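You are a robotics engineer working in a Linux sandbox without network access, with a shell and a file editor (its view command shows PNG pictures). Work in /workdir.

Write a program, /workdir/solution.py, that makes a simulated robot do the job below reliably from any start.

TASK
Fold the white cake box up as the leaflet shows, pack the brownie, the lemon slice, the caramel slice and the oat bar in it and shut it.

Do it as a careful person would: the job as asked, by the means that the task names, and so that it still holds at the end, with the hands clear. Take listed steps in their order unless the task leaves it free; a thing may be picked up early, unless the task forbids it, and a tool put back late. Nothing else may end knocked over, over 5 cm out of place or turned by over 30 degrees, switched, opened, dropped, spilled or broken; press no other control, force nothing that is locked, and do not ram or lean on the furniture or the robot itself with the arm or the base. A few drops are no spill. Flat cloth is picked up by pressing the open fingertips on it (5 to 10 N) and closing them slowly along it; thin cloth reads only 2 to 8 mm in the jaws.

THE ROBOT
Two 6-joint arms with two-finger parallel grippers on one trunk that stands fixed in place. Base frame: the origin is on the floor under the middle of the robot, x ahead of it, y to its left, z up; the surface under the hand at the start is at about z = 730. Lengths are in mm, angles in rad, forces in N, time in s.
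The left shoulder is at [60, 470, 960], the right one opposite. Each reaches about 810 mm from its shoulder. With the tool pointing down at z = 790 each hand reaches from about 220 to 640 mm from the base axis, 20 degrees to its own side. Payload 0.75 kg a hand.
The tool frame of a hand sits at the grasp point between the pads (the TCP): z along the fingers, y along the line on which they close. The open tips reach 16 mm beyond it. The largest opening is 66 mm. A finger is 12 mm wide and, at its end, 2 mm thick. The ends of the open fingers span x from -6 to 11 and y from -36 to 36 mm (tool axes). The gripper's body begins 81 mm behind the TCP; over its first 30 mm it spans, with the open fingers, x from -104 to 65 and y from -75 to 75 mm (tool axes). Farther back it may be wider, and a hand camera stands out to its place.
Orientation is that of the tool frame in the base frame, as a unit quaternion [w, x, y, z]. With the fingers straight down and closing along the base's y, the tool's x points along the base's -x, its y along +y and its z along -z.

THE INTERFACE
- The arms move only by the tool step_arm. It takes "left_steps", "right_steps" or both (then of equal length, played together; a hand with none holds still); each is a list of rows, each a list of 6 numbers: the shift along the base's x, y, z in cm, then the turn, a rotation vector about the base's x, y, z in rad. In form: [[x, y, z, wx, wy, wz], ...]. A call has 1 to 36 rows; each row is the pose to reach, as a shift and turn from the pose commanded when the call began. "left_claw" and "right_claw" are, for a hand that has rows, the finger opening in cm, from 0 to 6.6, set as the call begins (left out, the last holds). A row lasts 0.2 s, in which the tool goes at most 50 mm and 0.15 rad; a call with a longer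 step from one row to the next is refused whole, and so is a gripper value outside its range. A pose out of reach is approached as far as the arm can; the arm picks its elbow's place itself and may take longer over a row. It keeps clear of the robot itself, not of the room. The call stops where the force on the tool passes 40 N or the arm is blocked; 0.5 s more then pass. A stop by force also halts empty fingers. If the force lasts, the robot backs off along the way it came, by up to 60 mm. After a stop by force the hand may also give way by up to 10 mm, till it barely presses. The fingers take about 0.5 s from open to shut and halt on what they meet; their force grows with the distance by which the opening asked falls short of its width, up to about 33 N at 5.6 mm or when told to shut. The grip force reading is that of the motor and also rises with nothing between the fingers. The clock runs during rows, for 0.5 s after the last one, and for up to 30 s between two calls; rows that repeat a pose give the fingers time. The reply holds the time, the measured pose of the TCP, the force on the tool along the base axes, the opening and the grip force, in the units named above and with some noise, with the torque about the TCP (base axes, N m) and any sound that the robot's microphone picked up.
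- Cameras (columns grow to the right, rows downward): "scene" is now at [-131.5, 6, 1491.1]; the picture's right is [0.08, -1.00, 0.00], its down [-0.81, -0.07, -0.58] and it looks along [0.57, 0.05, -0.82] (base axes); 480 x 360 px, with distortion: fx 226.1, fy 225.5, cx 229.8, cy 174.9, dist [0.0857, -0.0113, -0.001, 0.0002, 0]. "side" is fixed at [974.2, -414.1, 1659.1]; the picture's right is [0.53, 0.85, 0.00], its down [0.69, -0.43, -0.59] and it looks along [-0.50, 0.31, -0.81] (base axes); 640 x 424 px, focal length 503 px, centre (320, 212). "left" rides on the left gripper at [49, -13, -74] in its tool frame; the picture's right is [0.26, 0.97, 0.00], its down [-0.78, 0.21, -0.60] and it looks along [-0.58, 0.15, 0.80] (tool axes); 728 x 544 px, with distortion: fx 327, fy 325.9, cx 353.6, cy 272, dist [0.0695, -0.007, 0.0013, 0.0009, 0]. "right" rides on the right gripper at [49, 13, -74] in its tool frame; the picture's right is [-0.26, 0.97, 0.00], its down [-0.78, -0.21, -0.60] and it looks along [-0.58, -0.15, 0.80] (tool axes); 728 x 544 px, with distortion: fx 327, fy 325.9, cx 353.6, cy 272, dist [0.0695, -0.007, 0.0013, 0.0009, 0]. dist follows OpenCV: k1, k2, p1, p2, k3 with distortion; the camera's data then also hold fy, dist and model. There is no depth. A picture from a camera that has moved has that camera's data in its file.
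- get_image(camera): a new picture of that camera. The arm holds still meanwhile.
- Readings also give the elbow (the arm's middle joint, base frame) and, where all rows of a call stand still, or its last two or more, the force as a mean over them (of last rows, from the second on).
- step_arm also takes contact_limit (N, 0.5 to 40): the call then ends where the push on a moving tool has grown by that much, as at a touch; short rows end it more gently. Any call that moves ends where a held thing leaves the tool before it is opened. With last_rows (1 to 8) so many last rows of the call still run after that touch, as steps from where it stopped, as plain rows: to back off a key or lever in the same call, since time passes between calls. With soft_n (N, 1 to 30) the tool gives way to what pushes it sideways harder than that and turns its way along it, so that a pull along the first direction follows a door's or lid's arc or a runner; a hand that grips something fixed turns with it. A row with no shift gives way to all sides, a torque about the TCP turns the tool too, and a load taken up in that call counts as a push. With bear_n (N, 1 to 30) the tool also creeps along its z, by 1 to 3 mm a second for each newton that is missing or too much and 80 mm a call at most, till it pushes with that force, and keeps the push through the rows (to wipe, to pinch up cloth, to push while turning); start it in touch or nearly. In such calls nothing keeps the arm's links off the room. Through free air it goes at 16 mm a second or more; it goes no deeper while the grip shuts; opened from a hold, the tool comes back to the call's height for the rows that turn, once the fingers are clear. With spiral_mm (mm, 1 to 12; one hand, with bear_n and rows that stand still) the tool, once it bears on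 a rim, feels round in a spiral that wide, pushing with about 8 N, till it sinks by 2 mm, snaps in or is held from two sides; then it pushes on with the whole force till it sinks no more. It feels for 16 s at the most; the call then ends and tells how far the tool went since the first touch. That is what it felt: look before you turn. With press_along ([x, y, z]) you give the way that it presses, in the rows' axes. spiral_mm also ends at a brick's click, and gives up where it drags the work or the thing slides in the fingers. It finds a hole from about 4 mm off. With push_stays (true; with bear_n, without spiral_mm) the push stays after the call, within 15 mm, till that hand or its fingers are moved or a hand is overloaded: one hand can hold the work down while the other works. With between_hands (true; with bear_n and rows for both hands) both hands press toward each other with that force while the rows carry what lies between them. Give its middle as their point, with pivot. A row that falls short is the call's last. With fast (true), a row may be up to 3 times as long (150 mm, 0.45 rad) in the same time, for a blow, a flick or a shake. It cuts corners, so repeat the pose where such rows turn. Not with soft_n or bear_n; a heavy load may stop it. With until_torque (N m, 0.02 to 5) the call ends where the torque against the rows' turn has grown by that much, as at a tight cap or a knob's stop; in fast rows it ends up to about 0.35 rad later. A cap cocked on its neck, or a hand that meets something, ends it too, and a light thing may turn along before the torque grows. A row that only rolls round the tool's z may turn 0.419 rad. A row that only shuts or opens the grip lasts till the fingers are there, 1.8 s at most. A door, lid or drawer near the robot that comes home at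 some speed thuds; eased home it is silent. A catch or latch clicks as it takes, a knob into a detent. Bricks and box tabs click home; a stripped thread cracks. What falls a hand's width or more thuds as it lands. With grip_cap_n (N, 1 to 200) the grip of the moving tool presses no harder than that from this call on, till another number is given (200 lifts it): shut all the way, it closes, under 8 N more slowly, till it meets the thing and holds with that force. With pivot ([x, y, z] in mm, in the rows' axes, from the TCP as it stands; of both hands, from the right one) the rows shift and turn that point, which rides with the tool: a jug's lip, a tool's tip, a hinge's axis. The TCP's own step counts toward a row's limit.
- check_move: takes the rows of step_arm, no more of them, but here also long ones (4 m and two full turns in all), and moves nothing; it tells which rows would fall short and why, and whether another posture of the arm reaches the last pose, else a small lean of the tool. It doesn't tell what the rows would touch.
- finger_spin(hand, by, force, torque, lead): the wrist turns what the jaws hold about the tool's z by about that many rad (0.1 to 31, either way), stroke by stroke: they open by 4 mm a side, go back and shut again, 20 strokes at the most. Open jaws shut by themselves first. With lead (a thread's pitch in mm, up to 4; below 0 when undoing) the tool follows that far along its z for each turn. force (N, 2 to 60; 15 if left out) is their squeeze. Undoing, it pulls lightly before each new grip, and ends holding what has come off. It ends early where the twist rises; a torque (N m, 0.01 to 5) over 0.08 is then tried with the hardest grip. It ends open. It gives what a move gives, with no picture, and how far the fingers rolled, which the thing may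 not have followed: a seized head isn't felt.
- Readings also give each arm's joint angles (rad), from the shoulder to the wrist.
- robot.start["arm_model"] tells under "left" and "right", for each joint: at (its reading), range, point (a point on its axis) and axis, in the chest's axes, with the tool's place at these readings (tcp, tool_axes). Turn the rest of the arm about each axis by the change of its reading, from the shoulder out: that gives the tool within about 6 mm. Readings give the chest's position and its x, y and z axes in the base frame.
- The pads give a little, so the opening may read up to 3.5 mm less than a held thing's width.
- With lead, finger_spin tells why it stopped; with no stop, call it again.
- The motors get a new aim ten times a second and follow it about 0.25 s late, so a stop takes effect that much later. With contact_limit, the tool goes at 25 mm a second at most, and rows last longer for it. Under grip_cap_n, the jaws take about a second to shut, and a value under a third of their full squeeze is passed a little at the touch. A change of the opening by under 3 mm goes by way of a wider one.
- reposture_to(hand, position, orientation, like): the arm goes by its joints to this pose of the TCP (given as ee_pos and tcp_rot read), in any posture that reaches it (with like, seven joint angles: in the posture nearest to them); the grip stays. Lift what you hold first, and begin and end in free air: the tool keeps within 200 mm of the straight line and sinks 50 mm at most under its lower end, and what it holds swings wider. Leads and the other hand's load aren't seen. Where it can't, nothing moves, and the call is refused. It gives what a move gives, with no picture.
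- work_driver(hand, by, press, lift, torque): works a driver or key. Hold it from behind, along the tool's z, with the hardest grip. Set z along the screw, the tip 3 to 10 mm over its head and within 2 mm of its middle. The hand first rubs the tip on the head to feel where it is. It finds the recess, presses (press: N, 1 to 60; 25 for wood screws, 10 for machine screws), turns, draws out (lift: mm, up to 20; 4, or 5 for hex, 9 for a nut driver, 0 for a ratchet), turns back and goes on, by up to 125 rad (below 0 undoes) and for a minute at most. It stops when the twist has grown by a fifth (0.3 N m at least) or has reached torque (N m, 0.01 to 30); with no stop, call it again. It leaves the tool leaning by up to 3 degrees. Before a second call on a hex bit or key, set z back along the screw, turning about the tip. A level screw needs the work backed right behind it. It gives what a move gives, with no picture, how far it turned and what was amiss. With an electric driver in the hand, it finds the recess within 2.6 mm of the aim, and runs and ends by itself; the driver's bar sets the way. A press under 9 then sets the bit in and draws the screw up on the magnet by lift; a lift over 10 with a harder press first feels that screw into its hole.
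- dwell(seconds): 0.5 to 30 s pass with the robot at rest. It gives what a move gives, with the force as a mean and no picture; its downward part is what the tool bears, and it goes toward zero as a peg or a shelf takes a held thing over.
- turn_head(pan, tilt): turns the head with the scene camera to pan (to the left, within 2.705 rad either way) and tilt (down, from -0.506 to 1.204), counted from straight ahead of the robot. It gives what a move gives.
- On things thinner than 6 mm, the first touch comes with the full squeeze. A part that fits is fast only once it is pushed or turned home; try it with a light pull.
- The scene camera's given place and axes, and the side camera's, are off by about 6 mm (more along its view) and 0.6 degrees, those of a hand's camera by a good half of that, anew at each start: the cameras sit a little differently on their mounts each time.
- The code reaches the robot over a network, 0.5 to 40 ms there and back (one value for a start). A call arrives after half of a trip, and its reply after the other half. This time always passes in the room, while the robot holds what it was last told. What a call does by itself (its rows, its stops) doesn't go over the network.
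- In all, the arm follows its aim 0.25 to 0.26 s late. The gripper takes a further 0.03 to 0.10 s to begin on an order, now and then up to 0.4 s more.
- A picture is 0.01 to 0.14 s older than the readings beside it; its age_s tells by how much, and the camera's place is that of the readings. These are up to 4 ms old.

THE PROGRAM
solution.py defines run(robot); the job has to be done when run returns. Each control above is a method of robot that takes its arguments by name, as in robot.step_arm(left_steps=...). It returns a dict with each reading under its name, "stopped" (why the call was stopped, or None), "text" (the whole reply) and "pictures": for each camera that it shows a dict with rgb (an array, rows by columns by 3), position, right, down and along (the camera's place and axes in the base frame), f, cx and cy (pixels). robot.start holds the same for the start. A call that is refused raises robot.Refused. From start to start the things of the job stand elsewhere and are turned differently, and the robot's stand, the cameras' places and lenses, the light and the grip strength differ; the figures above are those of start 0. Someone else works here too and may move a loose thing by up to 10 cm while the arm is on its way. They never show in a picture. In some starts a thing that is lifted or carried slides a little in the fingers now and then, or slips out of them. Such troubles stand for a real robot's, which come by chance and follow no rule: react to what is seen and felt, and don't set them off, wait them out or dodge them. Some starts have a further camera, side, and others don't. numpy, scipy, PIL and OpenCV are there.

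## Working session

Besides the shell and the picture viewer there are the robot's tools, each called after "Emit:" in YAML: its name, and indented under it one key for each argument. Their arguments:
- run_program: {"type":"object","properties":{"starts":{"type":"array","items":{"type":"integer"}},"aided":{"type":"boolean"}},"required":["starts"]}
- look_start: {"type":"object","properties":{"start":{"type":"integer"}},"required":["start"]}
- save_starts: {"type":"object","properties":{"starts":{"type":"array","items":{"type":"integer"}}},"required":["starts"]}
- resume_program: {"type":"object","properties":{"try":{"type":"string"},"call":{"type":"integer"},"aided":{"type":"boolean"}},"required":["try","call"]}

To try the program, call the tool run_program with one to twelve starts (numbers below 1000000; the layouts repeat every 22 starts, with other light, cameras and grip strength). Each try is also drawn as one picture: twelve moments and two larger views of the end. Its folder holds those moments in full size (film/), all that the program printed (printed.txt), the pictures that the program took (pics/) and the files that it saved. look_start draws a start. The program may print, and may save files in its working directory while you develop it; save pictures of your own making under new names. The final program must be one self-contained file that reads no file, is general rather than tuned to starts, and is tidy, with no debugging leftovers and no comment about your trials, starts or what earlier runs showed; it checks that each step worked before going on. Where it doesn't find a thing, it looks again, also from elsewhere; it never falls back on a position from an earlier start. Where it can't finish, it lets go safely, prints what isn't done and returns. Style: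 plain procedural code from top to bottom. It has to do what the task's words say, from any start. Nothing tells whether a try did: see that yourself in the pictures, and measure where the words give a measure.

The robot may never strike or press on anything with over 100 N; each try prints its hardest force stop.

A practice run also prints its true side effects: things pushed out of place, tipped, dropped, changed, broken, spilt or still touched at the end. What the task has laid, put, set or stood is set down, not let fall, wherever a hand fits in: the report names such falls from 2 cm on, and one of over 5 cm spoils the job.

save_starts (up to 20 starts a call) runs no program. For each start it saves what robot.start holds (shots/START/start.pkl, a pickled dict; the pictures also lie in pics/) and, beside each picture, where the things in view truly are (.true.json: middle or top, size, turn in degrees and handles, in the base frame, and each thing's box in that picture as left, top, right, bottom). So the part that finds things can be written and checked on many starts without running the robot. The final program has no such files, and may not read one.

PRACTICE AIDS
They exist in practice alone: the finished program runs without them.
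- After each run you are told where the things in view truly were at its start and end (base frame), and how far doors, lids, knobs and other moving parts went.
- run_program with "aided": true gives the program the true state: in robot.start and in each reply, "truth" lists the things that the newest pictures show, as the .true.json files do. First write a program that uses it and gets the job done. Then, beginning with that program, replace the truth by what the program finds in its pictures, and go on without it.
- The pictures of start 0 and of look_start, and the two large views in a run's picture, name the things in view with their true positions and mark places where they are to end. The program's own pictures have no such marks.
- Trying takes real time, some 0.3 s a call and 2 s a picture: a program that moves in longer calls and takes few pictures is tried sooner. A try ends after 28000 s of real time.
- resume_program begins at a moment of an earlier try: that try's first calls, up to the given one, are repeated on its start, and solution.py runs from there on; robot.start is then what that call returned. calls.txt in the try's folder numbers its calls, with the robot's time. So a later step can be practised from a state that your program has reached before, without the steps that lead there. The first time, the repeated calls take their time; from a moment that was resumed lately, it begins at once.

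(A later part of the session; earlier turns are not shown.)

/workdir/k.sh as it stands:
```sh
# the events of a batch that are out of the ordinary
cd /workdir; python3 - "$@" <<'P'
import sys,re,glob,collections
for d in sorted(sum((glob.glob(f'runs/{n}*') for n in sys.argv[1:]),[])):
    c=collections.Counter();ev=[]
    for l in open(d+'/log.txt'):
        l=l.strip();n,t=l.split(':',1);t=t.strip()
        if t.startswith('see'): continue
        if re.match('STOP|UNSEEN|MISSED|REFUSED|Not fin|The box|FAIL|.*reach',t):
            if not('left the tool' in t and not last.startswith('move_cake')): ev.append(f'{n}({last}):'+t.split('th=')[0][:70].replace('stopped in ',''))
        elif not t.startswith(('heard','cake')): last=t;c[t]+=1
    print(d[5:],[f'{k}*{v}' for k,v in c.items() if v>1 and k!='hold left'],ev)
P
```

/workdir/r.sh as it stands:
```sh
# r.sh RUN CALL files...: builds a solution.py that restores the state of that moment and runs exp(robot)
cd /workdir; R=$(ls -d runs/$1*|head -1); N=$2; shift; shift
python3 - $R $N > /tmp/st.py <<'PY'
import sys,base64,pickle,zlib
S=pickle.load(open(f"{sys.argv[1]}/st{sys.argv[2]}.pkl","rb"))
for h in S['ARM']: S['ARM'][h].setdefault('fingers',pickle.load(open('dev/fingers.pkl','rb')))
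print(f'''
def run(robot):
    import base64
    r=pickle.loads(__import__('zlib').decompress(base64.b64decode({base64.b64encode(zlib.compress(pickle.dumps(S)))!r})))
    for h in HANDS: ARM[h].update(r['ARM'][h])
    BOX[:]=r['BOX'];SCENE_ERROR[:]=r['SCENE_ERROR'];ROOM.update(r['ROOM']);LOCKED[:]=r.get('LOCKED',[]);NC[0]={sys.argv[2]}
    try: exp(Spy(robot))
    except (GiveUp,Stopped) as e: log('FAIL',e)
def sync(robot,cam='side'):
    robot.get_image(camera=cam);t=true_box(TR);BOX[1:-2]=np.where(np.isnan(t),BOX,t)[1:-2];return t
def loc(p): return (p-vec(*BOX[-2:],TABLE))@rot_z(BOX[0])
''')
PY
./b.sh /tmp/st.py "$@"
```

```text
truly, at the start (base frame, mm): white cake box middle [491.0, -210.0, 731.0], turned -171.0 degrees; brownie middle [571.0, 222.0, 746.0], turned 120.0 degrees; white cake box inside top [492.0, -212.0, 733.0], turned -171.0 degrees; lemon slice middle [510.0, 183.0, 744.0], turned 115.0 degrees; caramel slice middle [447.0, 148.0, 745.0], turned 113.0 degrees; oat bar middle [380.0, 122.0, 745.0], turned 119.0 degrees; small steel tray middle [477.0, 169.0, 735.0], turned 117.0 degrees; white cake box inner wall middle [464.0, -42.0, 731.0], turned to -0.0 degrees (shut 90.0, open 0.0); chimney biscuit middle [518.0, 378.0, 766.0], turned -90.0 degrees; white cake box right front ear middle [348.0, -119.0, 731.0], turned to -0.0 degrees (shut 90.0, open 0.0); white cake box wall top middle [469.0, -71.0, 731.0], turned to -0.0 degrees (shut 90.0, open 0.0); forked tree biscuit middle [566.0, 378.0, 776.0], turned -90.0 degrees; white cake box front wall middle [474.0, -99.0, 731.0], turned to -0.0 degrees (shut 90.0, open 0.0); white cake box right side middle [366.0, -230.0, 731.0], turned to 0.0 degrees (shut 90.0, open 0.0); forked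 tree biscuit middle [614.0, 378.0, 776.0], turned -90.0 degrees; fence biscuit middle [518.0, 463.0, 760.0], turned -90.0 degrees
truly, at the end (base frame, mm): white cake box middle [386.0, -54.0, 731.0], turned -179.0 degrees; brownie middle [333.0, -9.0, 745.0], turned 92.0 degrees; lemon slice middle [335.0, -90.0, 743.0], turned 91.0 degrees; caramel slice middle [387.0, -15.0, 744.0], turned 91.0 degrees; oat bar middle [391.0, -85.0, 744.0], turned 91.0 degrees; chimney biscuit middle [518.0, 378.0, 766.0], turned -90.0 degrees; fence biscuit middle [518.0, 463.0, 760.0], turned -90.0 degrees; forked tree biscuit middle [566.0, 378.0, 776.0], turned -90.0 degrees; snowman biscuit middle [566.0, 463.0, 775.0], turned -90.0 degrees; fence biscuit middle [518.0, 548.0, 760.0], turned -90.0 degrees; gingerbread man middle [566.0, 548.0, 774.0], turned -90.0 degrees; forked tree biscuit middle [614.0, 378.0, 776.0], turned -90.0 degrees; white cake box back wall middle [387.0, -141.0, 757.0], turned to 88.3 degrees (shut 90.0, open 0.0); pointed tree biscuit middle [614.0, 463.0, 781.0], turned -90.0 degrees; small biscuit holder middle [590.0, 463.0, 739.0], turned -90.0 degrees; white cake box left back ear middle [460.0, -136.0, 757.0], turned to 89.5 degrees (shut 90.0, open 0.0)
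truly, parts that move: white cake box inner wall turns from 90 (shut) to 0 (open) degrees: -0 at the start, -0 to 135.7 on the way, 90.2 at the end; white cake box right front ear turns from 90 (shut) to 0 (open) degrees: -0 at the start, -29.1 to 149.4 on the way, 89.6 at the end; white cake box wall top turns from 90 (shut) to 0 (open) degrees: -0 at the start, -0.4 to 90.6 on the way, 89 at the end; white cake box front wall turns from 90 (shut) to 0 (open) degrees: -0 at the start, -0.2 to 90.5 on the way, 89.4 at the end; white cake box right side turns from 90 (shut) to 0 (open) degrees: 0 at the start, 0 to 148.5 on the way, 89.5 at the end; white cake box right lid wing turns from 90 (shut) to 0 (open) degrees: 0 at the start, 0 to 162.9 on the way, 91 at the end; white cake box right back ear turns from 90 (shut) to 0 (open) degrees: 0 at the start, -29.6 to 151.6 on the way, 89.6 at the end; white cake box lid turns from 90 (shut) to 0 (open) degrees: 0 at the start, -1.8 to 93.8 on the way, 93.8 at the end

start 326: the program did not end by itself; ended at 116 s after 47 calls; force stops 0; side effects: none; picture: runs/184_start326/film.png
truly, at the start (base frame, mm): white cake box middle [422.0, -206.0, 731.0], turned -174.0 degrees; brownie middle [382.0, 136.0, 746.0], turned -92.0 degrees; white cake box inside top [422.0, -207.0, 733.0], turned -174.0 degrees; lemon slice middle [454.0, 137.0, 744.0], turned -97.0 degrees; caramel slice middle [526.0, 133.0, 745.0], turned -99.0 degrees; oat bar middle [597.0, 120.0, 745.0], turned -93.0 degrees; white cake box right front ear middle [283.0, -108.0, 731.0], turned to -0.0 degrees (shut 90.0, open 0.0); white cake box front wall middle [410.0, -94.0, 731.0], turned to -0.0 degrees (shut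 90.0, open 0.0); white cake box wall top middle [406.0, -65.0, 731.0], turned to -0.0 degrees (shut 90.0, open 0.0); white cake box inner wall middle [403.0, -37.0, 731.0], turned to -0.0 degrees (shut 90.0, open 0.0); white cake box right side middle [295.0, -220.0, 731.0], turned to 0.0 degrees (shut 90.0, open 0.0); small steel tray middle [490.0, 131.0, 735.0], turned -95.0 degrees; white cake box left front ear middle [536.0, -80.0, 731.0], turned to -0.0 degrees (shut 90.0, open 0.0); white cake box left side middle [548.0, -192.0, 731.0], turned to 0.0 degrees (shut 90.0, open 0.0); white cake box right back ear middle [308.0, -331.0, 731.0], turned to 0.0 degrees (shut 90.0, open 0.0); white cake box back wall middle [434.0, -317.0, 731.0], turned to -0.0 degrees (shut 90.0, open 0.0)
truly, at the end (base frame, mm): white cake box middle [422.0, -206.0, 731.0], turned -174.0 degrees; brownie middle [382.0, 136.0, 746.0], turned -92.0 degrees; white cake box inside top [422.0, -207.0, 733.0], turned -174.0 degrees; lemon slice middle [454.0, 137.0, 744.0], turned -97.0 degrees; caramel slice middle [526.0, 133.0, 745.0], turned -99.0 degrees; oat bar middle [597.0, 120.0, 745.0], turned -93.0 degrees; white cake box lid middle [446.0, -424.0, 731.0], turned to 0.0 degrees (shut 90.0, open 0.0); white cake box right lid wing middle [330.0, -440.0, 731.0], turned to 0.0 degrees (shut 90.0, open 0.0); white cake box back wall middle [434.0, -317.0, 731.0], turned to -0.0 degrees (shut 90.0, open 0.0); white cake box right back ear middle [308.0, -331.0, 731.0], turned to 0.0 degrees (shut 90.0, open 0.0); chimney biscuit middle [568.0, 378.0, 766.0], turned -90.0 degrees; white cake box lid flap middle [457.0, -526.0, 731.0], turned to 0.0 degrees (shut 90.0, open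 0.0); fence biscuit middle [568.0, 463.0, 760.0], turned -90.0 degrees; white cake box left lid wing middle [562.0, -414.0, 731.0], turned to 0.0 degrees (shut 90.0, open 0.0); forked tree biscuit middle [616.0, 378.0, 776.0], turned -90.0 degrees; white cake box left back ear middle [560.0, -303.0, 731.0], turned to 0.0 degrees (shut 90.0, open 0.0)
truly, parts that move: white cake box right front ear turns from 90 (shut) to 0 (open) degrees: -0 at the start, -0 to -0 on the way, -0 at the end; white cake box front wall turns from 90 (shut) to 0 (open) degrees: -0 at the start, -0 to -0 on the way, -0 at the end; white cake box wall top turns from 90 (shut) to 0 (open) degrees: -0 at the start, -0 to -0 on the way, -0 at the end; white cake box inner wall turns from 90 (shut) to 0 (open) degrees: -0 at the start, -0 to -0 on the way, -0 at the end; white cake box right side turns from 90 (shut) to 0 (open) degrees: 0 at the start, 0 to 0 on the way, 0 at the end; white cake box left front ear turns from 90 (shut) to 0 (open) degrees: -0 at the start, -0 to -0 on the way, -0 at the end; white cake box left side turns from 90 (shut) to 0 (open) degrees: 0 at the start, 0 to 0 on the way, 0 at the end; white cake box right back ear turns from 90 (shut) to 0 (open) degrees: 0 at the start, 0 to 0 on the way, 0 at the end

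start 331: the program ran to its end; ended at 1312 s after 452 calls; force stops 0; side effects: none; picture: runs/184_start331/film.png
truly, at the start (base frame, mm): white cake box middle [436.0, -12.0, 731.0], turned -164.0 degrees; brownie middle [588.0, 304.0, 746.0], turned 105.0 degrees; white cake box inside top [436.0, -13.0, 733.0], turned -164.0 degrees; lemon slice middle [519.0, 283.0, 744.0], turned 100.0 degrees; caramel slice middle [448.0, 266.0, 745.0], turned 98.0 degrees; oat bar middle [377.0, 258.0, 745.0], turned 104.0 degrees; white cake box right side middle [313.0, -46.0, 731.0], turned to 0.0 degrees (shut 90.0, open 0.0); white cake box right front ear middle [283.0, 63.0, 731.0], turned to -0.0 degrees (shut 90.0, open 0.0); white cake box front wall middle [406.0, 97.0, 731.0], turned to -0.0 degrees (shut 90.0, open 0.0); white cake box right back ear middle [343.0, -153.0, 731.0], turned to 0.0 degrees (shut 90.0, open 0.0); white cake box wall top middle [398.0, 124.0, 731.0], turned to -0.0 degrees (shut 90.0, open 0.0); white cake box inner wall middle [390.0, 152.0, 731.0], turned to -0.0 degrees (shut 90.0, open 0.0); white cake box back wall middle [466.0, -120.0, 731.0], turned to -0.0 degrees (shut 90.0, open 0.0); white cake box left side middle [558.0, 22.0, 731.0], turned to 0.0 degrees (shut 90.0, open 0.0); white cake box left front ear middle [528.0, 131.0, 731.0], turned to -0.0 degrees (shut 90.0, open 0.0); white cake box right lid wing middle [383.0, -257.0, 731.0], turned to 0.0 degrees (shut 90.0, open 0.0)
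truly, at the end (base frame, mm): white cake box middle [382.0, -44.0, 731.0], turned 180.0 degrees; brownie middle [331.0, 0.0, 745.0], turned 90.0 degrees; white cake box inside top [382.0, -46.0, 733.0], turned 180.0 degrees; lemon slice middle [331.0, -82.0, 743.0], turned 90.0 degrees; caramel slice middle [385.0, -7.0, 744.0], turned 90.0 degrees; oat bar middle [383.0, -79.0, 744.0], turned 91.0 degrees; chimney biscuit middle [518.0, 478.0, 766.0], turned -90.0 degrees; forked tree biscuit middle [566.0, 478.0, 776.0], turned -90.0 degrees; small steel tray middle [483.0, 278.0, 735.0], turned 102.0 degrees; fence biscuit middle [518.0, 563.0, 760.0], turned -90.0 degrees; snowman biscuit middle [566.0, 563.0, 775.0], turned -90.0 degrees; forked tree biscuit middle [614.0, 478.0, 776.0], turned -90.0 degrees; white cake box back wall middle [381.0, -131.0, 757.0], turned to 89.9 degrees (shut 90.0, open 0.0); white cake box left back ear middle [455.0, -128.0, 757.0], turned to 89.6 degrees (shut 90.0, open 0.0); white cake box right back ear middle [308.0, -127.0, 757.0], turned to 89.6 degrees (shut 90.0, open 0.0); pointed tree biscuit middle [614.0, 563.0, 781.0], turned -90.0 degrees
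truly, parts that move: white cake box right side turns from 90 (shut) to 0 (open) degrees: 0 at the start, 0 to 147.1 on the way, 89.5 at the end; white cake box right front ear turns from 90 (shut) to 0 (open) degrees: -0 at the start, -25.9 to 149.1 on the way, 89.6 at the end; white cake box front wall turns from 90 (shut) to 0 (open) degrees: -0 at the start, -0.2 to 90.6 on the way, 89.4 at the end; white cake box right back ear turns from 90 (shut) to 0 (open) degrees: 0 at the start, -26.2 to 149.6 on the way, 89.6 at the end; white cake box wall top turns from 90 (shut) to 0 (open) degrees: -0 at the start, -0.6 to 91.6 on the way, 89.9 at the end; white cake box inner wall turns from 90 (shut) to 0 (open) degrees: -0 at the start, -0 to 131 on the way, 89.3 at the end; white cake box back wall turns from 90 (shut) to 0 (open) degrees: -0 at the start, -1.6 to 90.5 on the way, 89.9 at the end; white cake box left side turns from 90 (shut) to 0 (open) degrees: 0 at the start, 0 to 148.8 on the way, 89.5 at the end

start 332: the program ran to its end; ended at 1183 s after 457 calls; force stops 0; side effects: none; picture: runs/184_start332/film.png
truly, at the start (base frame, mm): white cake box middle [279.0, -75.0, 731.0], turned 172.0 degrees; brownie middle [284.0, 217.0, 746.0], turned -106.0 degrees; white cake box inside top [279.0, -76.0, 733.0], turned 172.0 degrees; lemon slice middle [354.0, 201.0, 744.0], turned -111.0 degrees; caramel slice middle [423.0, 180.0, 745.0], turned -113.0 degrees; oat bar middle [489.0, 151.0, 745.0], turned -107.0 degrees; small steel tray middle [387.0, 187.0, 735.0], turned -109.0 degrees; chimney biscuit middle [418.0, 428.0, 766.0], turned -90.0 degrees; white cake box left side middle [405.0, -91.0, 731.0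], turned to 0.0 degrees (shut 90.0, open 0.0); white cake box front wall middle [294.0, 37.0, 731.0], turned to -0.0 degrees (shut 90.0, open 0.0); white cake box left front ear middle [420.0, 20.0, 731.0], turned to -0.0 degrees (shut 90.0, open 0.0); white cake box wall top middle [297.0, 65.0, 731.0], turned to -0.0 degrees (shut 90.0, open 0.0); forked tree biscuit middle [466.0, 428.0, 776.0], turned -90.0 degrees; white cake box inner wall middle [301.0, 93.0, 731.0], turned to -0.0 degrees (shut 90.0, open 0.0); forked tree biscuit middle [514.0, 428.0, 776.0], turned -90.0 degrees; white cake box back wall middle [264.0, -186.0, 731.0], turned to -0.0 degrees (shut 90.0, open 0.0)
truly, at the end (base frame, mm): white cake box middle [402.0, -59.0, 731.0], turned -180.0 degrees; brownie middle [284.0, 217.0, 746.0], turned -106.0 degrees; white cake box inside top [402.0, -60.0, 733.0], turned -180.0 degrees; lemon slice middle [354.0, 201.0, 744.0], turned -111.0 degrees; caramel slice middle [423.0, 180.0, 745.0], turned -113.0 degrees; oat bar middle [489.0, 151.0, 745.0], turned -107.0 degrees; chimney biscuit middle [418.0, 428.0, 766.0], turned -90.0 degrees; forked tree biscuit middle [466.0, 428.0, 776.0], turned -90.0 degrees; forked tree biscuit middle [514.0, 428.0, 776.0], turned -90.0 degrees; snowman biscuit middle [466.0, 513.0, 775.0], turned -90.0 degrees; fence biscuit middle [418.0, 513.0, 760.0], turned -90.0 degrees; white cake box lid flap middle [403.0, -380.0, 732.0], turned to 0.2 degrees (shut 90.0, open 0.0); white cake box right lid wing middle [306.0, -281.0, 751.0], turned to 90.8 degrees (shut 90.0, open 0.0); pointed tree biscuit middle [514.0, 513.0, 781.0], turned -90.0 degrees; white cake box lid middle [403.0, -278.0, 731.0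], turned to -0.0 degrees (shut 90.0, open 0.0); white cake box left lid wing middle [496.0, -281.0, 751.0], turned to 100.0 degrees (shut 90.0, open 0.0)
truly, parts that move: white cake box left side turns from 90 (shut) to 0 (open) degrees: 0 at the start, 0 to 149.5 on the way, 89.1 at the end; white cake box front wall turns from 90 (shut) to 0 (open) degrees: -0 at the start, -0.2 to 90.5 on the way, 89.4 at the end; white cake box left front ear turns from 90 (shut) to 0 (open) degrees: -0 at the start, -32.7 to 150.4 on the way, 89.6 at the end; white cake box wall top turns from 90 (shut) to 0 (open) degrees: -0 at the start, -0.3 to 91 on the way, 88.5 at the end; white cake box inner wall turns from 90 (shut) to 0 (open) degrees: -0 at the start, -0 to 134.1 on the way, 90.7 at the end; white cake box back wall turns from 90 (shut) to 0 (open) degrees: -0 at the start, -1.6 to 0.5 on the way, 0 at the end; white cake box left lid wing turns from 90 (shut) to 0 (open) degrees: 0 at the start, 0 to 168.4 on the way, 100 at the end; white cake box lid flap turns from 90 (shut) to 0 (open) degrees: 0 at the start, 0 to 0.6 on the way, 0.2 at the end

start 333: the program ran to its end; ended at 1358 s after 476 calls; force stops 0; side effects: none; picture: runs/184_start333/film.png
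truly, at the start (base frame, mm): white cake box middle [353.0, -83.0, 731.0], turned 158.0 degrees; brownie middle [730.0, 280.0, 746.0], turned 89.0 degrees; white cake box inside top [353.0, -84.0, 733.0], turned 158.0 degrees; lemon slice middle [657.0, 278.0, 744.0], turned 84.0 degrees; caramel slice middle [585.0, 281.0, 745.0], turned 82.0 degrees; oat bar middle [514.0, 293.0, 745.0], turned 88.0 degrees; white cake box front wall middle [394.0, 22.0, 731.0], turned to -0.0 degrees (shut 90.0, open 0.0); white cake box wall top middle [405.0, 49.0, 731.0], turned to -0.0 degrees (shut 90.0, open 0.0); white cake box right side middle [235.0, -36.0, 731.0], turned to 0.0 degrees (shut 90.0, open 0.0); white cake box right front ear middle [276.0, 68.0, 731.0], turned to -0.0 degrees (shut 90.0, open 0.0); white cake box inner wall middle [415.0, 75.0, 731.0], turned to -0.0 degrees (shut 90.0, open 0.0); white cake box left side middle [471.0, -130.0, 731.0], turned to 0.0 degrees (shut 90.0, open 0.0); white cake box back wall middle [312.0, -187.0, 731.0], turned to -0.0 degrees (shut 90.0, open 0.0); white cake box left front ear middle [513.0, -25.0, 731.0], turned to -0.0 degrees (shut 90.0, open 0.0); white cake box right back ear middle [194.0, -140.0, 731.0], turned to 0.0 degrees (shut 90.0, open 0.0); white cake box left back ear middle [430.0, -233.0, 731.0], turned to 0.0 degrees (shut 90.0, open 0.0)
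truly, at the end (base frame, mm): white cake box middle [379.0, -41.0, 731.0], turned -180.0 degrees; brownie middle [383.0, -92.0, 745.0], turned 0.0 degrees; white cake box inside top [379.0, -42.0, 733.0], turned -180.0 degrees; lemon slice middle [329.0, -7.0, 743.0], turned 91.0 degrees; caramel slice middle [379.0, -6.0, 744.0], turned 91.0 degrees; oat bar middle [433.0, -8.0, 744.0], turned 91.0 degrees; chimney biscuit middle [468.0, 478.0, 766.0], turned -90.0 degrees; forked tree biscuit middle [516.0, 478.0, 776.0], turned -90.0 degrees; fence biscuit middle [468.0, 563.0, 760.0], turned -90.0 degrees; forked tree biscuit middle [564.0, 478.0, 776.0], turned -90.0 degrees; snowman biscuit middle [516.0, 563.0, 775.0], turned -90.0 degrees; pointed tree biscuit middle [564.0, 563.0, 781.0], turned -90.0 degrees; white cake box back wall middle [379.0, -127.0, 757.0], turned to 89.9 degrees (shut 90.0, open 0.0); small biscuit holder middle [540.0, 563.0, 739.0], turned -90.0 degrees; white cake box left back ear middle [452.0, -124.0, 757.0], turned to 89.6 degrees (shut 90.0, open 0.0); fence biscuit middle [468.0, 648.0, 760.0], turned -90.0 degrees
truly, parts that move: white cake box front wall turns from 90 (shut) to 0 (open) degrees: -0 at the start, -0.2 to 90.6 on the way, 89.5 at the end; white cake box wall top turns from 90 (shut) to 0 (open) degrees: -0 at the start, -0.9 to 87.6 on the way, 84.6 at the end; white cake box right side turns from 90 (shut) to 0 (open) degrees: 0 at the start, 0 to 149 on the way, 89.4 at the end; white cake box right front ear turns from 90 (shut) to 0 (open) degrees: -0 at the start, -31 to 146.7 on the way, 89.6 at the end; white cake box inner wall turns from 90 (shut) to 0 (open) degrees: -0 at the start, -0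 to 131.1 on the way, 94.6 at the end; white cake box left side turns from 90 (shut) to 0 (open) degrees: 0 at the start, 0 to 149.1 on the way, 89.4 at the end; white cake box back wall turns from 90 (shut) to 0 (open) degrees: -0 at the start, -1.8 to 90.5 on the way, 89.9 at the end; white cake box left front ear turns from 90 (shut) to 0 (open) degrees: -0 at the start, -30.8 to 145.9 on the way, 89.6 at the end

start 336: the program ran to its end; ended at 1210 s after 420 calls; force stops 0; side effects: none; picture: runs/184_start336/film.png
truly, at the start (base frame, mm): white cake box middle [361.0, -170.0, 731.0], turned 178.0 degrees; brownie middle [424.0, 247.0, 746.0], turned -77.0 degrees; white cake box inside top [361.0, -172.0, 733.0], turned 178.0 degrees; lemon slice middle [494.0, 266.0, 744.0], turned -82.0 degrees; caramel slice middle [564.0, 280.0, 745.0], turned -84.0 degrees; oat bar middle [636.0, 285.0, 745.0], turned -78.0 degrees; white cake box right front ear middle [238.0, -54.0, 731.0], turned to -0.0 degrees (shut 90.0, open 0.0); white cake box front wall middle [365.0, -58.0, 731.0], turned to -0.0 degrees (shut 90.0, open 0.0); white cake box wall top middle [366.0, -29.0, 731.0], turned to -0.0 degrees (shut 90.0, open 0.0); white cake box inner wall middle [367.0, -1.0, 731.0], turned to -0.0 degrees (shut 90.0, open 0.0); white cake box right side middle [234.0, -166.0, 731.0], turned to 0.0 degrees (shut 90.0, open 0.0); white cake box left front ear middle [492.0, -62.0, 731.0], turned to -0.0 degrees (shut 90.0, open 0.0); chimney biscuit middle [468.0, 428.0, 766.0], turned -90.0 degrees; small steel tray middle [530.0, 269.0, 735.0], turned -80.0 degrees; white cake box right back ear middle [231.0, -278.0, 731.0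], turned to 0.0 degrees (shut 90.0, open 0.0); white cake box left side middle [488.0, -175.0, 731.0], turned to 0.0 degrees (shut 90.0, open 0.0)
truly, at the end (base frame, mm): white cake box middle [380.0, -43.0, 731.0], turned 179.0 degrees; brownie middle [435.0, -1.0, 745.0], turned -90.0 degrees; white cake box inside top [380.0, -45.0, 733.0], turned 179.0 degrees; lemon slice middle [382.0, -8.0, 743.0], turned -89.0 degrees; caramel slice middle [383.0, -85.0, 744.0], turned -90.0 degrees; oat bar middle [328.0, -11.0, 744.0], turned -90.0 degrees; chimney biscuit middle [468.0, 428.0, 766.0], turned -90.0 degrees; forked tree biscuit middle [516.0, 428.0, 776.0], turned -90.0 degrees; fence biscuit middle [468.0, 513.0, 760.0], turned -90.0 degrees; snowman biscuit middle [516.0, 513.0, 775.0], turned -90.0 degrees; forked tree biscuit middle [564.0, 428.0, 776.0], turned -90.0 degrees; pointed tree biscuit middle [564.0, 513.0, 781.0], turned -90.0 degrees; fence biscuit middle [468.0, 598.0, 760.0], turned -90.0 degrees; small biscuit holder middle [540.0, 513.0, 739.0], turned -90.0 degrees; gingerbread man middle [516.0, 598.0, 774.0], turned -90.0 degrees; small steel tray middle [530.0, 269.0, 735.0], turned -80.0 degrees
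truly, parts that move: white cake box right front ear turns from 90 (shut) to 0 (open) degrees: -0 at the start, -27.8 to 151.1 on the way, 89.6 at the end; white cake box front wall turns from 90 (shut) to 0 (open) degrees: -0 at the start, -0.1 to 90.5 on the way, 89.4 at the end; white cake box wall top turns from 90 (shut) to 0 (open) degrees: -0 at the start, -0.3 to 93.7 on the way, 91.8 at the end; white cake box inner wall turns from 90 (shut) to 0 (open) degrees: -0 at the start, -0 to 133.9 on the way, 87.4 at the end; white cake box right side turns from 90 (shut) to 0 (open) degrees: 0 at the start, 0 to 147.9 on the way, 89.5 at the end; white cake box left front ear turns from 90 (shut) to 0 (open) degrees: -0 at the start, -31.6 to 147.1 on the way, 89.6 at the end; white cake box right back ear turns from 90 (shut) to 0 (open) degrees: 0 at the start, -27.8 to 149.2 on the way, 89.5 at the end; white cake box left side turns from 90 (shut) to 0 (open) degrees: 0 at the start, 0 to 149.3 on the way, 89.5 at the end
```

```bash
cd /workdir; ls -la --time-style=full-iso runs/184_start326 runs/184_start326/pics | cut -c24- | grep -v json; cat runs/184_start326/printed.txt; tail -5 runs/184_start326/calls.txt; cat runs/184_start326/log.txt; ls -la --time-style=full-iso runs/184_start325/st0.pkl runs/184_start325/st[4-6]?.pkl runs/184_start325/calls.txt; ./k.sh 184; free -m
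```

```text
ent   4096 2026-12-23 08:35:48.932894296 +0000 .
ent  12288 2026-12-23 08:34:03.257560247 +0000 ..
ent    918 1970-01-01 00:00:00.000000000 +0000 calls.txt
ent   4096 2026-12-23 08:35:48.292894324 +0000 film
ent 994747 1970-01-01 00:00:00.000000000 +0000 film.png
ent     13 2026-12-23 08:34:01.330165973 +0000 log.txt
ent   4096 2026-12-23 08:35:25.073853187 +0000 pics
ent      0 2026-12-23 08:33:59.164899225 +0000 printed.txt
ent 886744 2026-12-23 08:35:25.125583322 +0000 rec.pkl
ent  88113 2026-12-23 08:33:58.855449119 +0000 solution.py
ent   2099 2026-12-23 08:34:01.330457002 +0000 st2.pkl



t   4096 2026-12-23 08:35:25.073853187 +0000 .
t   4096 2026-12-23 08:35:48.932894296 +0000 ..
t 448332 1970-01-01 00:00:00.000000000 +0000 000_left.png
t 436747 1970-01-01 00:00:00.000000000 +0000 000_right.png
t 200549 1970-01-01 00:00:00.000000000 +0000 000_scene.png
t 332640 1970-01-01 00:00:00.000000000 +0000 000_side.png
t 204556 1970-01-01 00:00:00.000000000 +0000 004_scene.png
t 440752 1970-01-01 00:00:00.000000000 +0000 007_left.png
t 453721 1970-01-01 00:00:00.000000000 +0000 010_left.png
t 427766 1970-01-01 00:00:00.000000000 +0000 012_left.png
t 452148 1970-01-01 00:00:00.000000000 +0000 015_left.png
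t 433685 1970-01-01 00:00:00.000000000 +0000 018_left.png
t 412496 1970-01-01 00:00:00.000000000 +0000 021_left.png
t 416075 1970-01-01 00:00:00.000000000 +0000 025_left.png
t 450821 1970-01-01 00:00:00.000000000 +0000 028_left.png
t 422141 1970-01-01 00:00:00.000000000 +0000 032_left.png
t 426830 1970-01-01 00:00:00.000000000 +0000 036_right.png
t 431705 1970-01-01 00:00:00.000000000 +0000 039_right.png
t 420297 1970-01-01 00:00:00.000000000 +0000 041_right.png
t 436195 1970-01-01 00:00:00.000000000 +0000 044_right.png
t 418090 1970-01-01 00:00:00.000000000 +0000 046_right.png
t 400926 1970-01-01 00:00:00.000000000 +0000 049_right.png
t 426913 1970-01-01 00:00:00.000000000 +0000 052_right.png
t 412342 1970-01-01 00:00:00.000000000 +0000 056_right.png
t 424570 1970-01-01 00:00:00.000000000 +0000 058_right.png
t 204906 1970-01-01 00:00:00.000000000 +0000 062_scene.png
43 109.5 s step_arm
44 109.5 s get_image
45 115.0 s step_arm
46 116.1 s turn_head
47 116.1 s get_image
2: calibrate
-rw-r--r-- 1 agent agent   9309 1970-01-01 00:00:00.000000000 +0000 runs/184_start325/calls.txt
-rw-r--r-- 1 agent agent 794548 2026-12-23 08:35:53.476947147 +0000 runs/184_start325/st50.pkl
-rw-r--r-- 1 agent agent 794704 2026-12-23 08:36:20.829823070 +0000 runs/184_start325/st56.pkl
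-rw-r--r-- 1 agent agent 794704 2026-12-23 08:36:41.350280353 +0000 runs/184_start325/st64.pkl
-rw-r--r-- 1 agent agent 794704 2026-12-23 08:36:45.734670491 +0000 runs/184_start325/st66.pkl
184_start1017 ['drag_blank*2', 'prise far wall*2', 'carry_box*5'] ['345(move_cake brownie):MISSED brownie [521.0, 229.0, 746.0] 0 14', '437(lower_lid):The box is folded, packed and shut.']
184_start313 ['drag_blank*2', 'prise far wall*2', 'carry_box*7', 'prise inner*2', 'prise far wing*2'] ['458(lower_lid):The box is folded, packed and shut.']
184_start319 ['drag_blank*2', 'prise far wall*2', 'carry_box*6', 'prise inner*2', 'prise near wing*2', 'prise far wing*2'] ['462(lower_lid):The box is folded, packed and shut.']
184_start321 ['prise far wall*2', 'carry_box*5', 'prise far wing*2'] ['427(lower_lid):The box is folded, packed and shut.']
184_start323 ['drag_blank*2', 'prise far wall*2', 'carry_box*5'] ['420(lower_lid):The box is folded, packed and shut.']
184_start324 ['drag_blank*2', 'prise far wall*2', 'carry_box*6', 'prise inner*2'] ['439(lower_lid):The box is folded, packed and shut.']
184_start325 ['drag_blank*2', 'carry_box*6', 'prise far wing*2'] ['445(lower_lid):The box is folded, packed and shut.']
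184_start326 [] []
184_start331 ['drag_blank*2', 'carry_box*6', 'prise inner*2', 'prise far wing*2'] ['57(drag_blank):UNSEEN ', '452(lower_lid):The box is folded, packed and shut.']
184_start332 ['carry_box*5', 'prise inner*2', 'prise flap*16'] ["443(prise flap):Not finished: the flap is not folded up. Not done: the lid's wings and"]
184_start333 ['drag_blank*2', 'carry_box*6', 'prise inner*2', 'lock_front*2', 'prise far wing*2'] ['476(lower_lid):The box is folded, packed and shut.']
184_start336 ['prise far wall*2', 'carry_box*5', 'sweep far wing*2'] ['420(lower_lid):The box is folded, packed and shut.']
               total        used        free      shared  buff/cache   available
Mem:            3984         370        3471          13         374        3614
Swap:              0           0           0ls: cannot access 'runs/184_start325/st0.pkl': No such file or directory
```

```bash
cd /workdir && cut -c1-170 runs/184_start332/log.txt | sed 's/F=.*Fl=/Fl=/; s/Sn=.*Wn=/Wn=/; s/Sf=.*Wf=/Wf=/' | awk 'NR<16 || NR>52' | head -70
```

```text
2: calibrate
48: fold_walls
48: drag_blank
54:   see th=-1 Fl=0 Wn=0 Wf=-0 x=375 y=-151 | err x+5 y+5
56:   see th=-1 Fl=0 Wn=0 Wf=-0 x=375 y=-152 | err I+3 x+5 y+4
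56: hold left
58: prise far wall
68:   see th=-2 Fl=0 Wn=0 Wf=-0 x=373 y=-154 | err x+5 y+4
68: hold left
68: sweep far wall
74:   see th=-4 Fl=0 Wn=0 Wf=-0 x=368 y=-154 | err I+3 x+4 y+5
75: carry_box
82:   see th=-1 Fl=0 Wn=0 Wf=0 x=415 y=-146 | err I+3 x+5 y+6
84:   see th=-1 Fl=0 Wn=0 Wf=0 x=416 y=-148 | err I+3 Sf+3 x+6 y+4
84: hold left
259:   see th=-0 Fl=0 Wn=21 Wf=0 x=407 y=-57 | err T-4 I+4 x+6 y+4
259: hold left
259: sweep near wing
265:   see th=2 Fl=0 Wn=91 Wf=0 x=409 y=-53 | err T-4 I+4 x+5 y+5
267:   see th=3 Fl=0 Wn=91 Wf=1 x=408 y=-52 | err T-4 I+4 x+4 y+6
267: hold left
267: prise far wing
277:   see th=2 Fl=0 Wn=91 Wf=22 x=408 y=-54 | err T-4 I+4 Wf+3 x+4 y+5
277: hold left
277: sweep far wing
283:   see th=0 Fl=0 Wn=91 Wf=100 x=407 y=-57 | err T-4 I+4 x+5 y+3
285:   see th=1 Fl=-1 Wn=91 Wf=100 x=405 y=-54 | err T-4 I+4 x+3 y+6
285: hold left
285: prise flap
295:   see th=1 Fl=-1 Wn=91 Wf=100 x=406 y=-54 | err T-3 I+4 x+4 y+6
295: hold left
295: prise flap
305:   see th=1 Fl=-1 Wn=91 Wf=100 x=406 y=-54 | err T-3 I+4 x+3 y+6
305: hold left
305: prise flap
315:   see th=1 Fl=-1 Wn=91 Wf=100 x=406 y=-54 | err T-3 I+4 x+3 y+6
315: hold left
315: prise flap
325:   see th=1 Fl=-1 Wn=91 Wf=100 x=406 y=-54 | err T-3 I+4 x+3 y+6
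325: hold left
325: prise flap
335:   see th=1 Fl=-1 Wn=91 Wf=100 x=406 y=-54 | err T-3 I+4 x+3 y+6
335: hold left
335: prise flap
345:   see th=1 Fl=-1 Wn=91 Wf=100 x=406 y=-53 | err T-3 I+3 x+3 y+7
345: hold left
345: prise flap
355:   see th=1 Fl=-1 Wn=91 Wf=100 x=406 y=-53 | err T-3 I+3 x+3 y+7
355: hold left
355: prise flap
365:   see th=1 Fl=-1 Wn=91 Wf=100 x=407 y=-53 | err T-3 I+3 x+4 y+7
365: hold left
365: prise flap
375:   see th=1 Fl=-1 Wn=91 Wf=100 x=406 y=-53 | err T-3 I+3 x+3 y+7
375: hold left
375: prise flap
385:   see th=1 Fl=-1 Wn=91 Wf=100 x=406 y=-53 | err T-3 I+3 x+3 y+7
385: hold left
385: prise flap
395:   see th=1 Fl=-1 Wn=91 Wf=100 x=406 y=-53 | err T-3 I+3 x+3 y+7
395: hold left
395: prise flap
405:   see th=1 Fl=-0 Wn=91 Wf=100 x=406 y=-53 | err T-3 I+3 x+3 y+7
405: hold left
405: prise flap
415:   see th=1 Fl=-1 Wn=91 Wf=100 x=406 y=-53 | err T-3 I+3 x+3 y+7
415: hold left
415: prise flap
425:   see th=1 Fl=-1 Wn=91 Wf=100 x=406 y=-53 | err T-3 I+3 x+3 y+7
425: hold left
```

```bash
cd /workdir && ls && wc -l src/*.py && cat b.sh m.sh k.sh && cat src/c_cal.py
```

```text
__pycache__
b.sh
dev
final_v1.py
j.sh
k.sh
l.sh
m.sh
pics
q.sh
r.sh
runs
s.sh
shots
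solution.py
src
start0
t.sh
  267 src/a_arm.py
  372 src/b_see.py
  150 src/c_cal.py
   72 src/d_cake.py
  197 src/e_work.py
  294 src/f_fold.py
  243 src/g_pack.py
  117 src/h_run.py
 1712 total
cd /workdir; cat src/*.py dev/dbg.py "$@" > solution.py && python3 -m py_compile solution.py
# m.sh "RUN:CALL:func ..." files...: like r.sh, for several moments; the one whose arm poses match is taken
cd /workdir; A=$1; shift
python3 - $A > /tmp/st.py <<'PY'
import sys,base64,pickle,zlib,glob
L=[]
for a in sys.argv[1:]:
    r,n,f=a.split(':');L.append((pickle.load(open(glob.glob(f"runs/{r}*/st{n}.pkl")[0],"rb")),int(n),f))
print(f'''
def run(robot):
    import base64
    L=pickle.loads(__import__('zlib').decompress(base64.b64decode({base64.b64encode(zlib.compress(pickle.dumps(L)))!r})))
    read(robot.start)
    r,n,f=min(L,key=lambda e:sum(abs(e[0]['ARM'][h]['q']-ARM[h]['q']).sum() for h in HANDS))
    for h in HANDS: ARM[h].update(r['ARM'][h])
    BOX[:]=r['BOX'];SCENE_ERROR[:]=r['SCENE_ERROR'];ROOM.update(r['ROOM']);LOCKED[:]=r.get('LOCKED',[]);NC[0]=n
    try: globals()[f](Spy(robot))
    except (GiveUp,Stopped) as e: log('FAIL',e)
''')
PY
./b.sh /tmp/st.py "$@"
# the events of a batch that are out of the ordinary
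cd /workdir; python3 - "$@" <<'P'
import sys,re,glob,collections
for d in sorted(sum((glob.glob(f'runs/{n}*') for n in sys.argv[1:]),[])):
    c=collections.Counter();ev=[]
    for l in open(d+'/log.txt'):
        l=l.strip();n,t=l.split(':',1);t=t.strip()
        if t.startswith('see'): continue
        if re.match('STOP|UNSEEN|MISSED|REFUSED|Not fin|The box|FAIL|.*reach',t):
            if not('left the tool' in t and not last.startswith('move_cake')): ev.append(f'{n}({last}):'+t.split('th=')[0][:70].replace('stopped in ',''))
        elif not t.startswith(('heard','cake')): last=t;c[t]+=1
    print(d[5:],[f'{k}*{v}' for k,v in c.items() if v>1 and k!='hold left'],ev)
P
# ---------------------------------------------------------------- calibration

# The corners of the tray and how far ahead the table is free.
ROOM = {}
JOINT_SPREAD = vec(0.02, 0.02, 0.02, 0.05, 0.05, 0.05)
MOUNT_SPREAD = vec(4, 4, 4, 0.006, 0.006, 0.006)

# The outline of the open fingers' ends as a hand's camera sees it, in the tool's axes.
FINGER_EDGES = np.array([[(-10.5, 33, -30), (-5.1, 33, 0)], [(-5.1, 33, 0), (4.9, 33, 0)],
                         [(4.9, 34, 0), (10, 39.4, -20)]])
FINGER_EDGES = np.r_[FINGER_EDGES, FINGER_EDGES[:, ::-1] * vec(1, -1, 1)]


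def finger_pixels(view, mount, onward=0.0):
    shares = vec(0.3, 0.5, 0.7)[:, None, None] + onward
    points = (FINGER_EDGES[:, 0] * (1 - shares) + FINGER_EDGES[:, 1] * shares).reshape(-1, 3)
    return project(nudged(dict(view, position=view["seat"][0], axes=view["seat"][1]), mount), points)


def finger_outline(views):
    """The pixels of the fingers' outline in the mean of a hand's views, and the weighted way across it at each."""
    mean = np.mean([view["rgb"][..., 0] for view in views], axis=0)
    state = np.zeros(6)
    for reach in (40, 25, 15, 8, 4):
        pixels = finger_pixels(views[0], state * MOUNT_SPREAD)
        along = finger_pixels(views[0], state * MOUNT_SPREAD, 0.01) - pixels
        across = along[:, ::-1] * vec(1, -1) / np.linalg.norm(along, axis=1, keepdims=True)
        steps = np.arange(-reach, reach, 0.1)
        light = sample(mean, pixels[:, None] + across[:, None] * steps[:, None])
        off = steps[15 + np.argmax(light[:, 30:] - light[:, :-30], axis=1), None]
        pixels, across = pixels + across * off, across / np.sqrt(1 + (3 * off / reach) ** 2)
        state = settle(lambda values: np.r_[values, np.sum(
            (finger_pixels(views[0], values * MOUNT_SPREAD) - pixels) * across, axis=1)], state, 2)[0]
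    return views[0], pixels, across


def sighting(view, reaches):
    """The view with its camera's pose in the box's frame, as the flat blank shows it; None if it doesn't."""
    position, axes = camera_pose(view, ARM[view["camera"]]["offset"], ARM[view["camera"]]["mount"])
    seen = dict(view, position=position, axes=axes)
    seen = nudged(seen, fit_edges([seen], BOX, BOX * 0, CAMERA_PLAY * reaches[0] * 0.6, reaches, ALL_PANELS)[2][0])
    shown, due = support([seen], BOX, ALL_PANELS)
    if shown < max(0.72 * due, 60):
        return None
    turn = rot_z(-BOX[0])
    return dict(view, in_box=(turn @ (seen["position"] - vec(*BOX[-2:], 0)), turn @ seen["axes"]))


def solve_errors(sightings, fingers):
    """Sets the errors of the joints and camera mounts and the box's pose so that they explain the sightings.

    Gives by how much each sighting still misses, as a multiple of what is usual.
    """
    spread = np.r_[JOINT_SPREAD, MOUNT_SPREAD, JOINT_SPREAD, MOUNT_SPREAD, 0.02, 15, 15]

    def misses(state):
        values = state * spread
        errors = dict(zip(HANDS, values[:24].reshape(2, 2, 6)))
        turn, origin = rot_z(BOX[0] + values[24]), vec(*(BOX[-2:] + values[25:]), 0)
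        rows = []
        for seen in sightings:
            position, axes = camera_pose(seen, *errors[seen["camera"]])
            rows.append(np.r_[position - origin - turn @ seen["in_box"][0],
                              rotvec(axes @ (turn @ seen["in_box"][1]).T)] / (1.5 * CAMERA_PLAY))
        for view, pixels, across in fingers:
            rows.extend(np.sum((finger_pixels(view, errors[view["camera"]][1]) - pixels) * across, axis=1).reshape(-1, 6))
        return np.array(rows)

    state, weights = np.zeros(len(spread)), 1
    for _ in range(5):
        state = settle(lambda values: np.r_[values, (weights * misses(values)).ravel()], state)[0]
        squares = np.mean(misses(state) ** 2, axis=1)
        weights = 1 / np.sqrt(1 + squares[:, None] / 4)
    values = state * spread
    for hand, (offset, mount) in zip(HANDS, values[:24].reshape(2, 2, 6)):
        ARM[hand]["offset"], ARM[hand]["mount"] = offset, mount
    BOX[[0, -2, -1]] += values[24:]
    return np.sqrt(squares[:len(sightings)])


def viewpoints(hand, count):
    """Safe poses, as unlike each other as can be, from which a hand's camera sees the blank."""
    target = vec(*BOX[-2:], TABLE) + rot_z(BOX[0]) @ vec(0, 100 * SIGN[hand] - 30, 0)
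    target[0] = max(target[0], 340)
    bearing = np.arctan2(*(target - SHOULDER[hand])[1::-1]) / DEG
    poses, joints = [parked(hand)], [inverse(hand, *parked(hand))]
    for swing, lean, roll, distance in itertools.product((-60, -30, 0, 30, 60), (0, 20, 35, 50),
                                                         range(-120, 121, 30), (180, 240, 300)):
        tool = tool_frame(bearing + swing, lean, roll)
        sight = tool @ vec(-0.5, 0, 0.87)
        point = target - sight * distance - tool @ vec(45, 0, -90)
        corners, q = point + HAND_CORNERS @ tool.T, inverse(hand, point, tool)
        if (sight[2] < -0.6 and 250 < stretch(hand, point, tool) < 570 and 0.5 < q[4] < 2.0 and abs(q[5]) < 2.3
                and np.all(corners > (200, -520, TABLE + 80)) and np.all(corners[:, 0] < ROOM["depth"] - 30)):
            poses.append((point, tool))
            joints.append(q)
    joints = np.array(joints) * vec(3, 3, 3, 1.5, 1.5, 1)
    apart = np.linalg.norm(joints[:, None] - joints, axis=2)
    chosen, tour = [0], [0]
    for _ in range(count):
        chosen.append(apart[chosen[1:] or chosen].min(axis=0).argmax())
    while set(chosen) - set(tour):
        tour.append(min(set(chosen) - set(tour), key=lambda index: apart[tour[-1], index]))
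    return [poses[index] for index in tour[1:]]


def survey(robot):
    """Finds the blank, the tray and the free table with the scene camera; gives the view."""
    for pan, tilt in ((0.05, 0.9), (0.3, 0.8), (-0.25, 1.0)):
        read(robot.turn_head(pan=pan, tilt=tilt))
        view = take(robot, "scene")
        box = find_box(view, np.r_[BOX[:-2], 400, -100], np.arange(-90, 91, 5) * DEG)
        tray = find_tray(view)
        if box is not None and tray is not None:
            BOX[:] = box
            ROOM.update(tray=tray, depth=free_depth(view, box, tray))
            return view
    raise GiveUp("the blank or the tray of cakes is not to be seen")


def calibrate(robot):
    """Measures the errors of the arms and cameras against the flat blank."""
    for _ in range(3):
        survey(robot)
        before, views, fingers = BOX.copy(), [], []
        for hand in HANDS:
            for pose in viewpoints(hand, 10):
                travel(robot, {hand: pose}, claws={hand: 66})
                views.append(take(robot, hand))
            travel(robot, {hand: parked(hand)})
            own = [view for view in views if view["camera"] == hand]
            fingers.append(finger_outline(own))
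            ARM[hand]["fingers"] = np.uint8(np.mean([view["hidden"] for view in own], axis=0) > 0.6)
        scene = survey(robot)
        if np.linalg.norm(BOX[-2:] - before[-2:]) > 4 or abs(BOX[0] - before[0]) > DEG:
            continue
        for reaches in ((36, 26, 16, 10, 6, 4, 3), (12, 7, 4, 3)):
            sightings = [seen for seen in (sighting(view, reaches) for view in views) if seen]
            misses = solve_errors(sightings, fingers)
        good = [seen["camera"] for seen, miss in zip(sightings, misses) if miss < 2.5]
        for hand in HANDS:
            ARM[hand]["aim"] = pose_of(hand)
        if min(good.count(hand) for hand in HANDS) >= 5:
            change = fit_edges([scene], BOX, BOX * 0, 2 * MOUNT_SPREAD, (10, 6, 3, 2), ALL_PANELS)[2][0]
            SCENE_ERROR[:] += change
            survey(robot)
            return
    raise GiveUp("the hands' cameras don't agree on where the blank lies")
```

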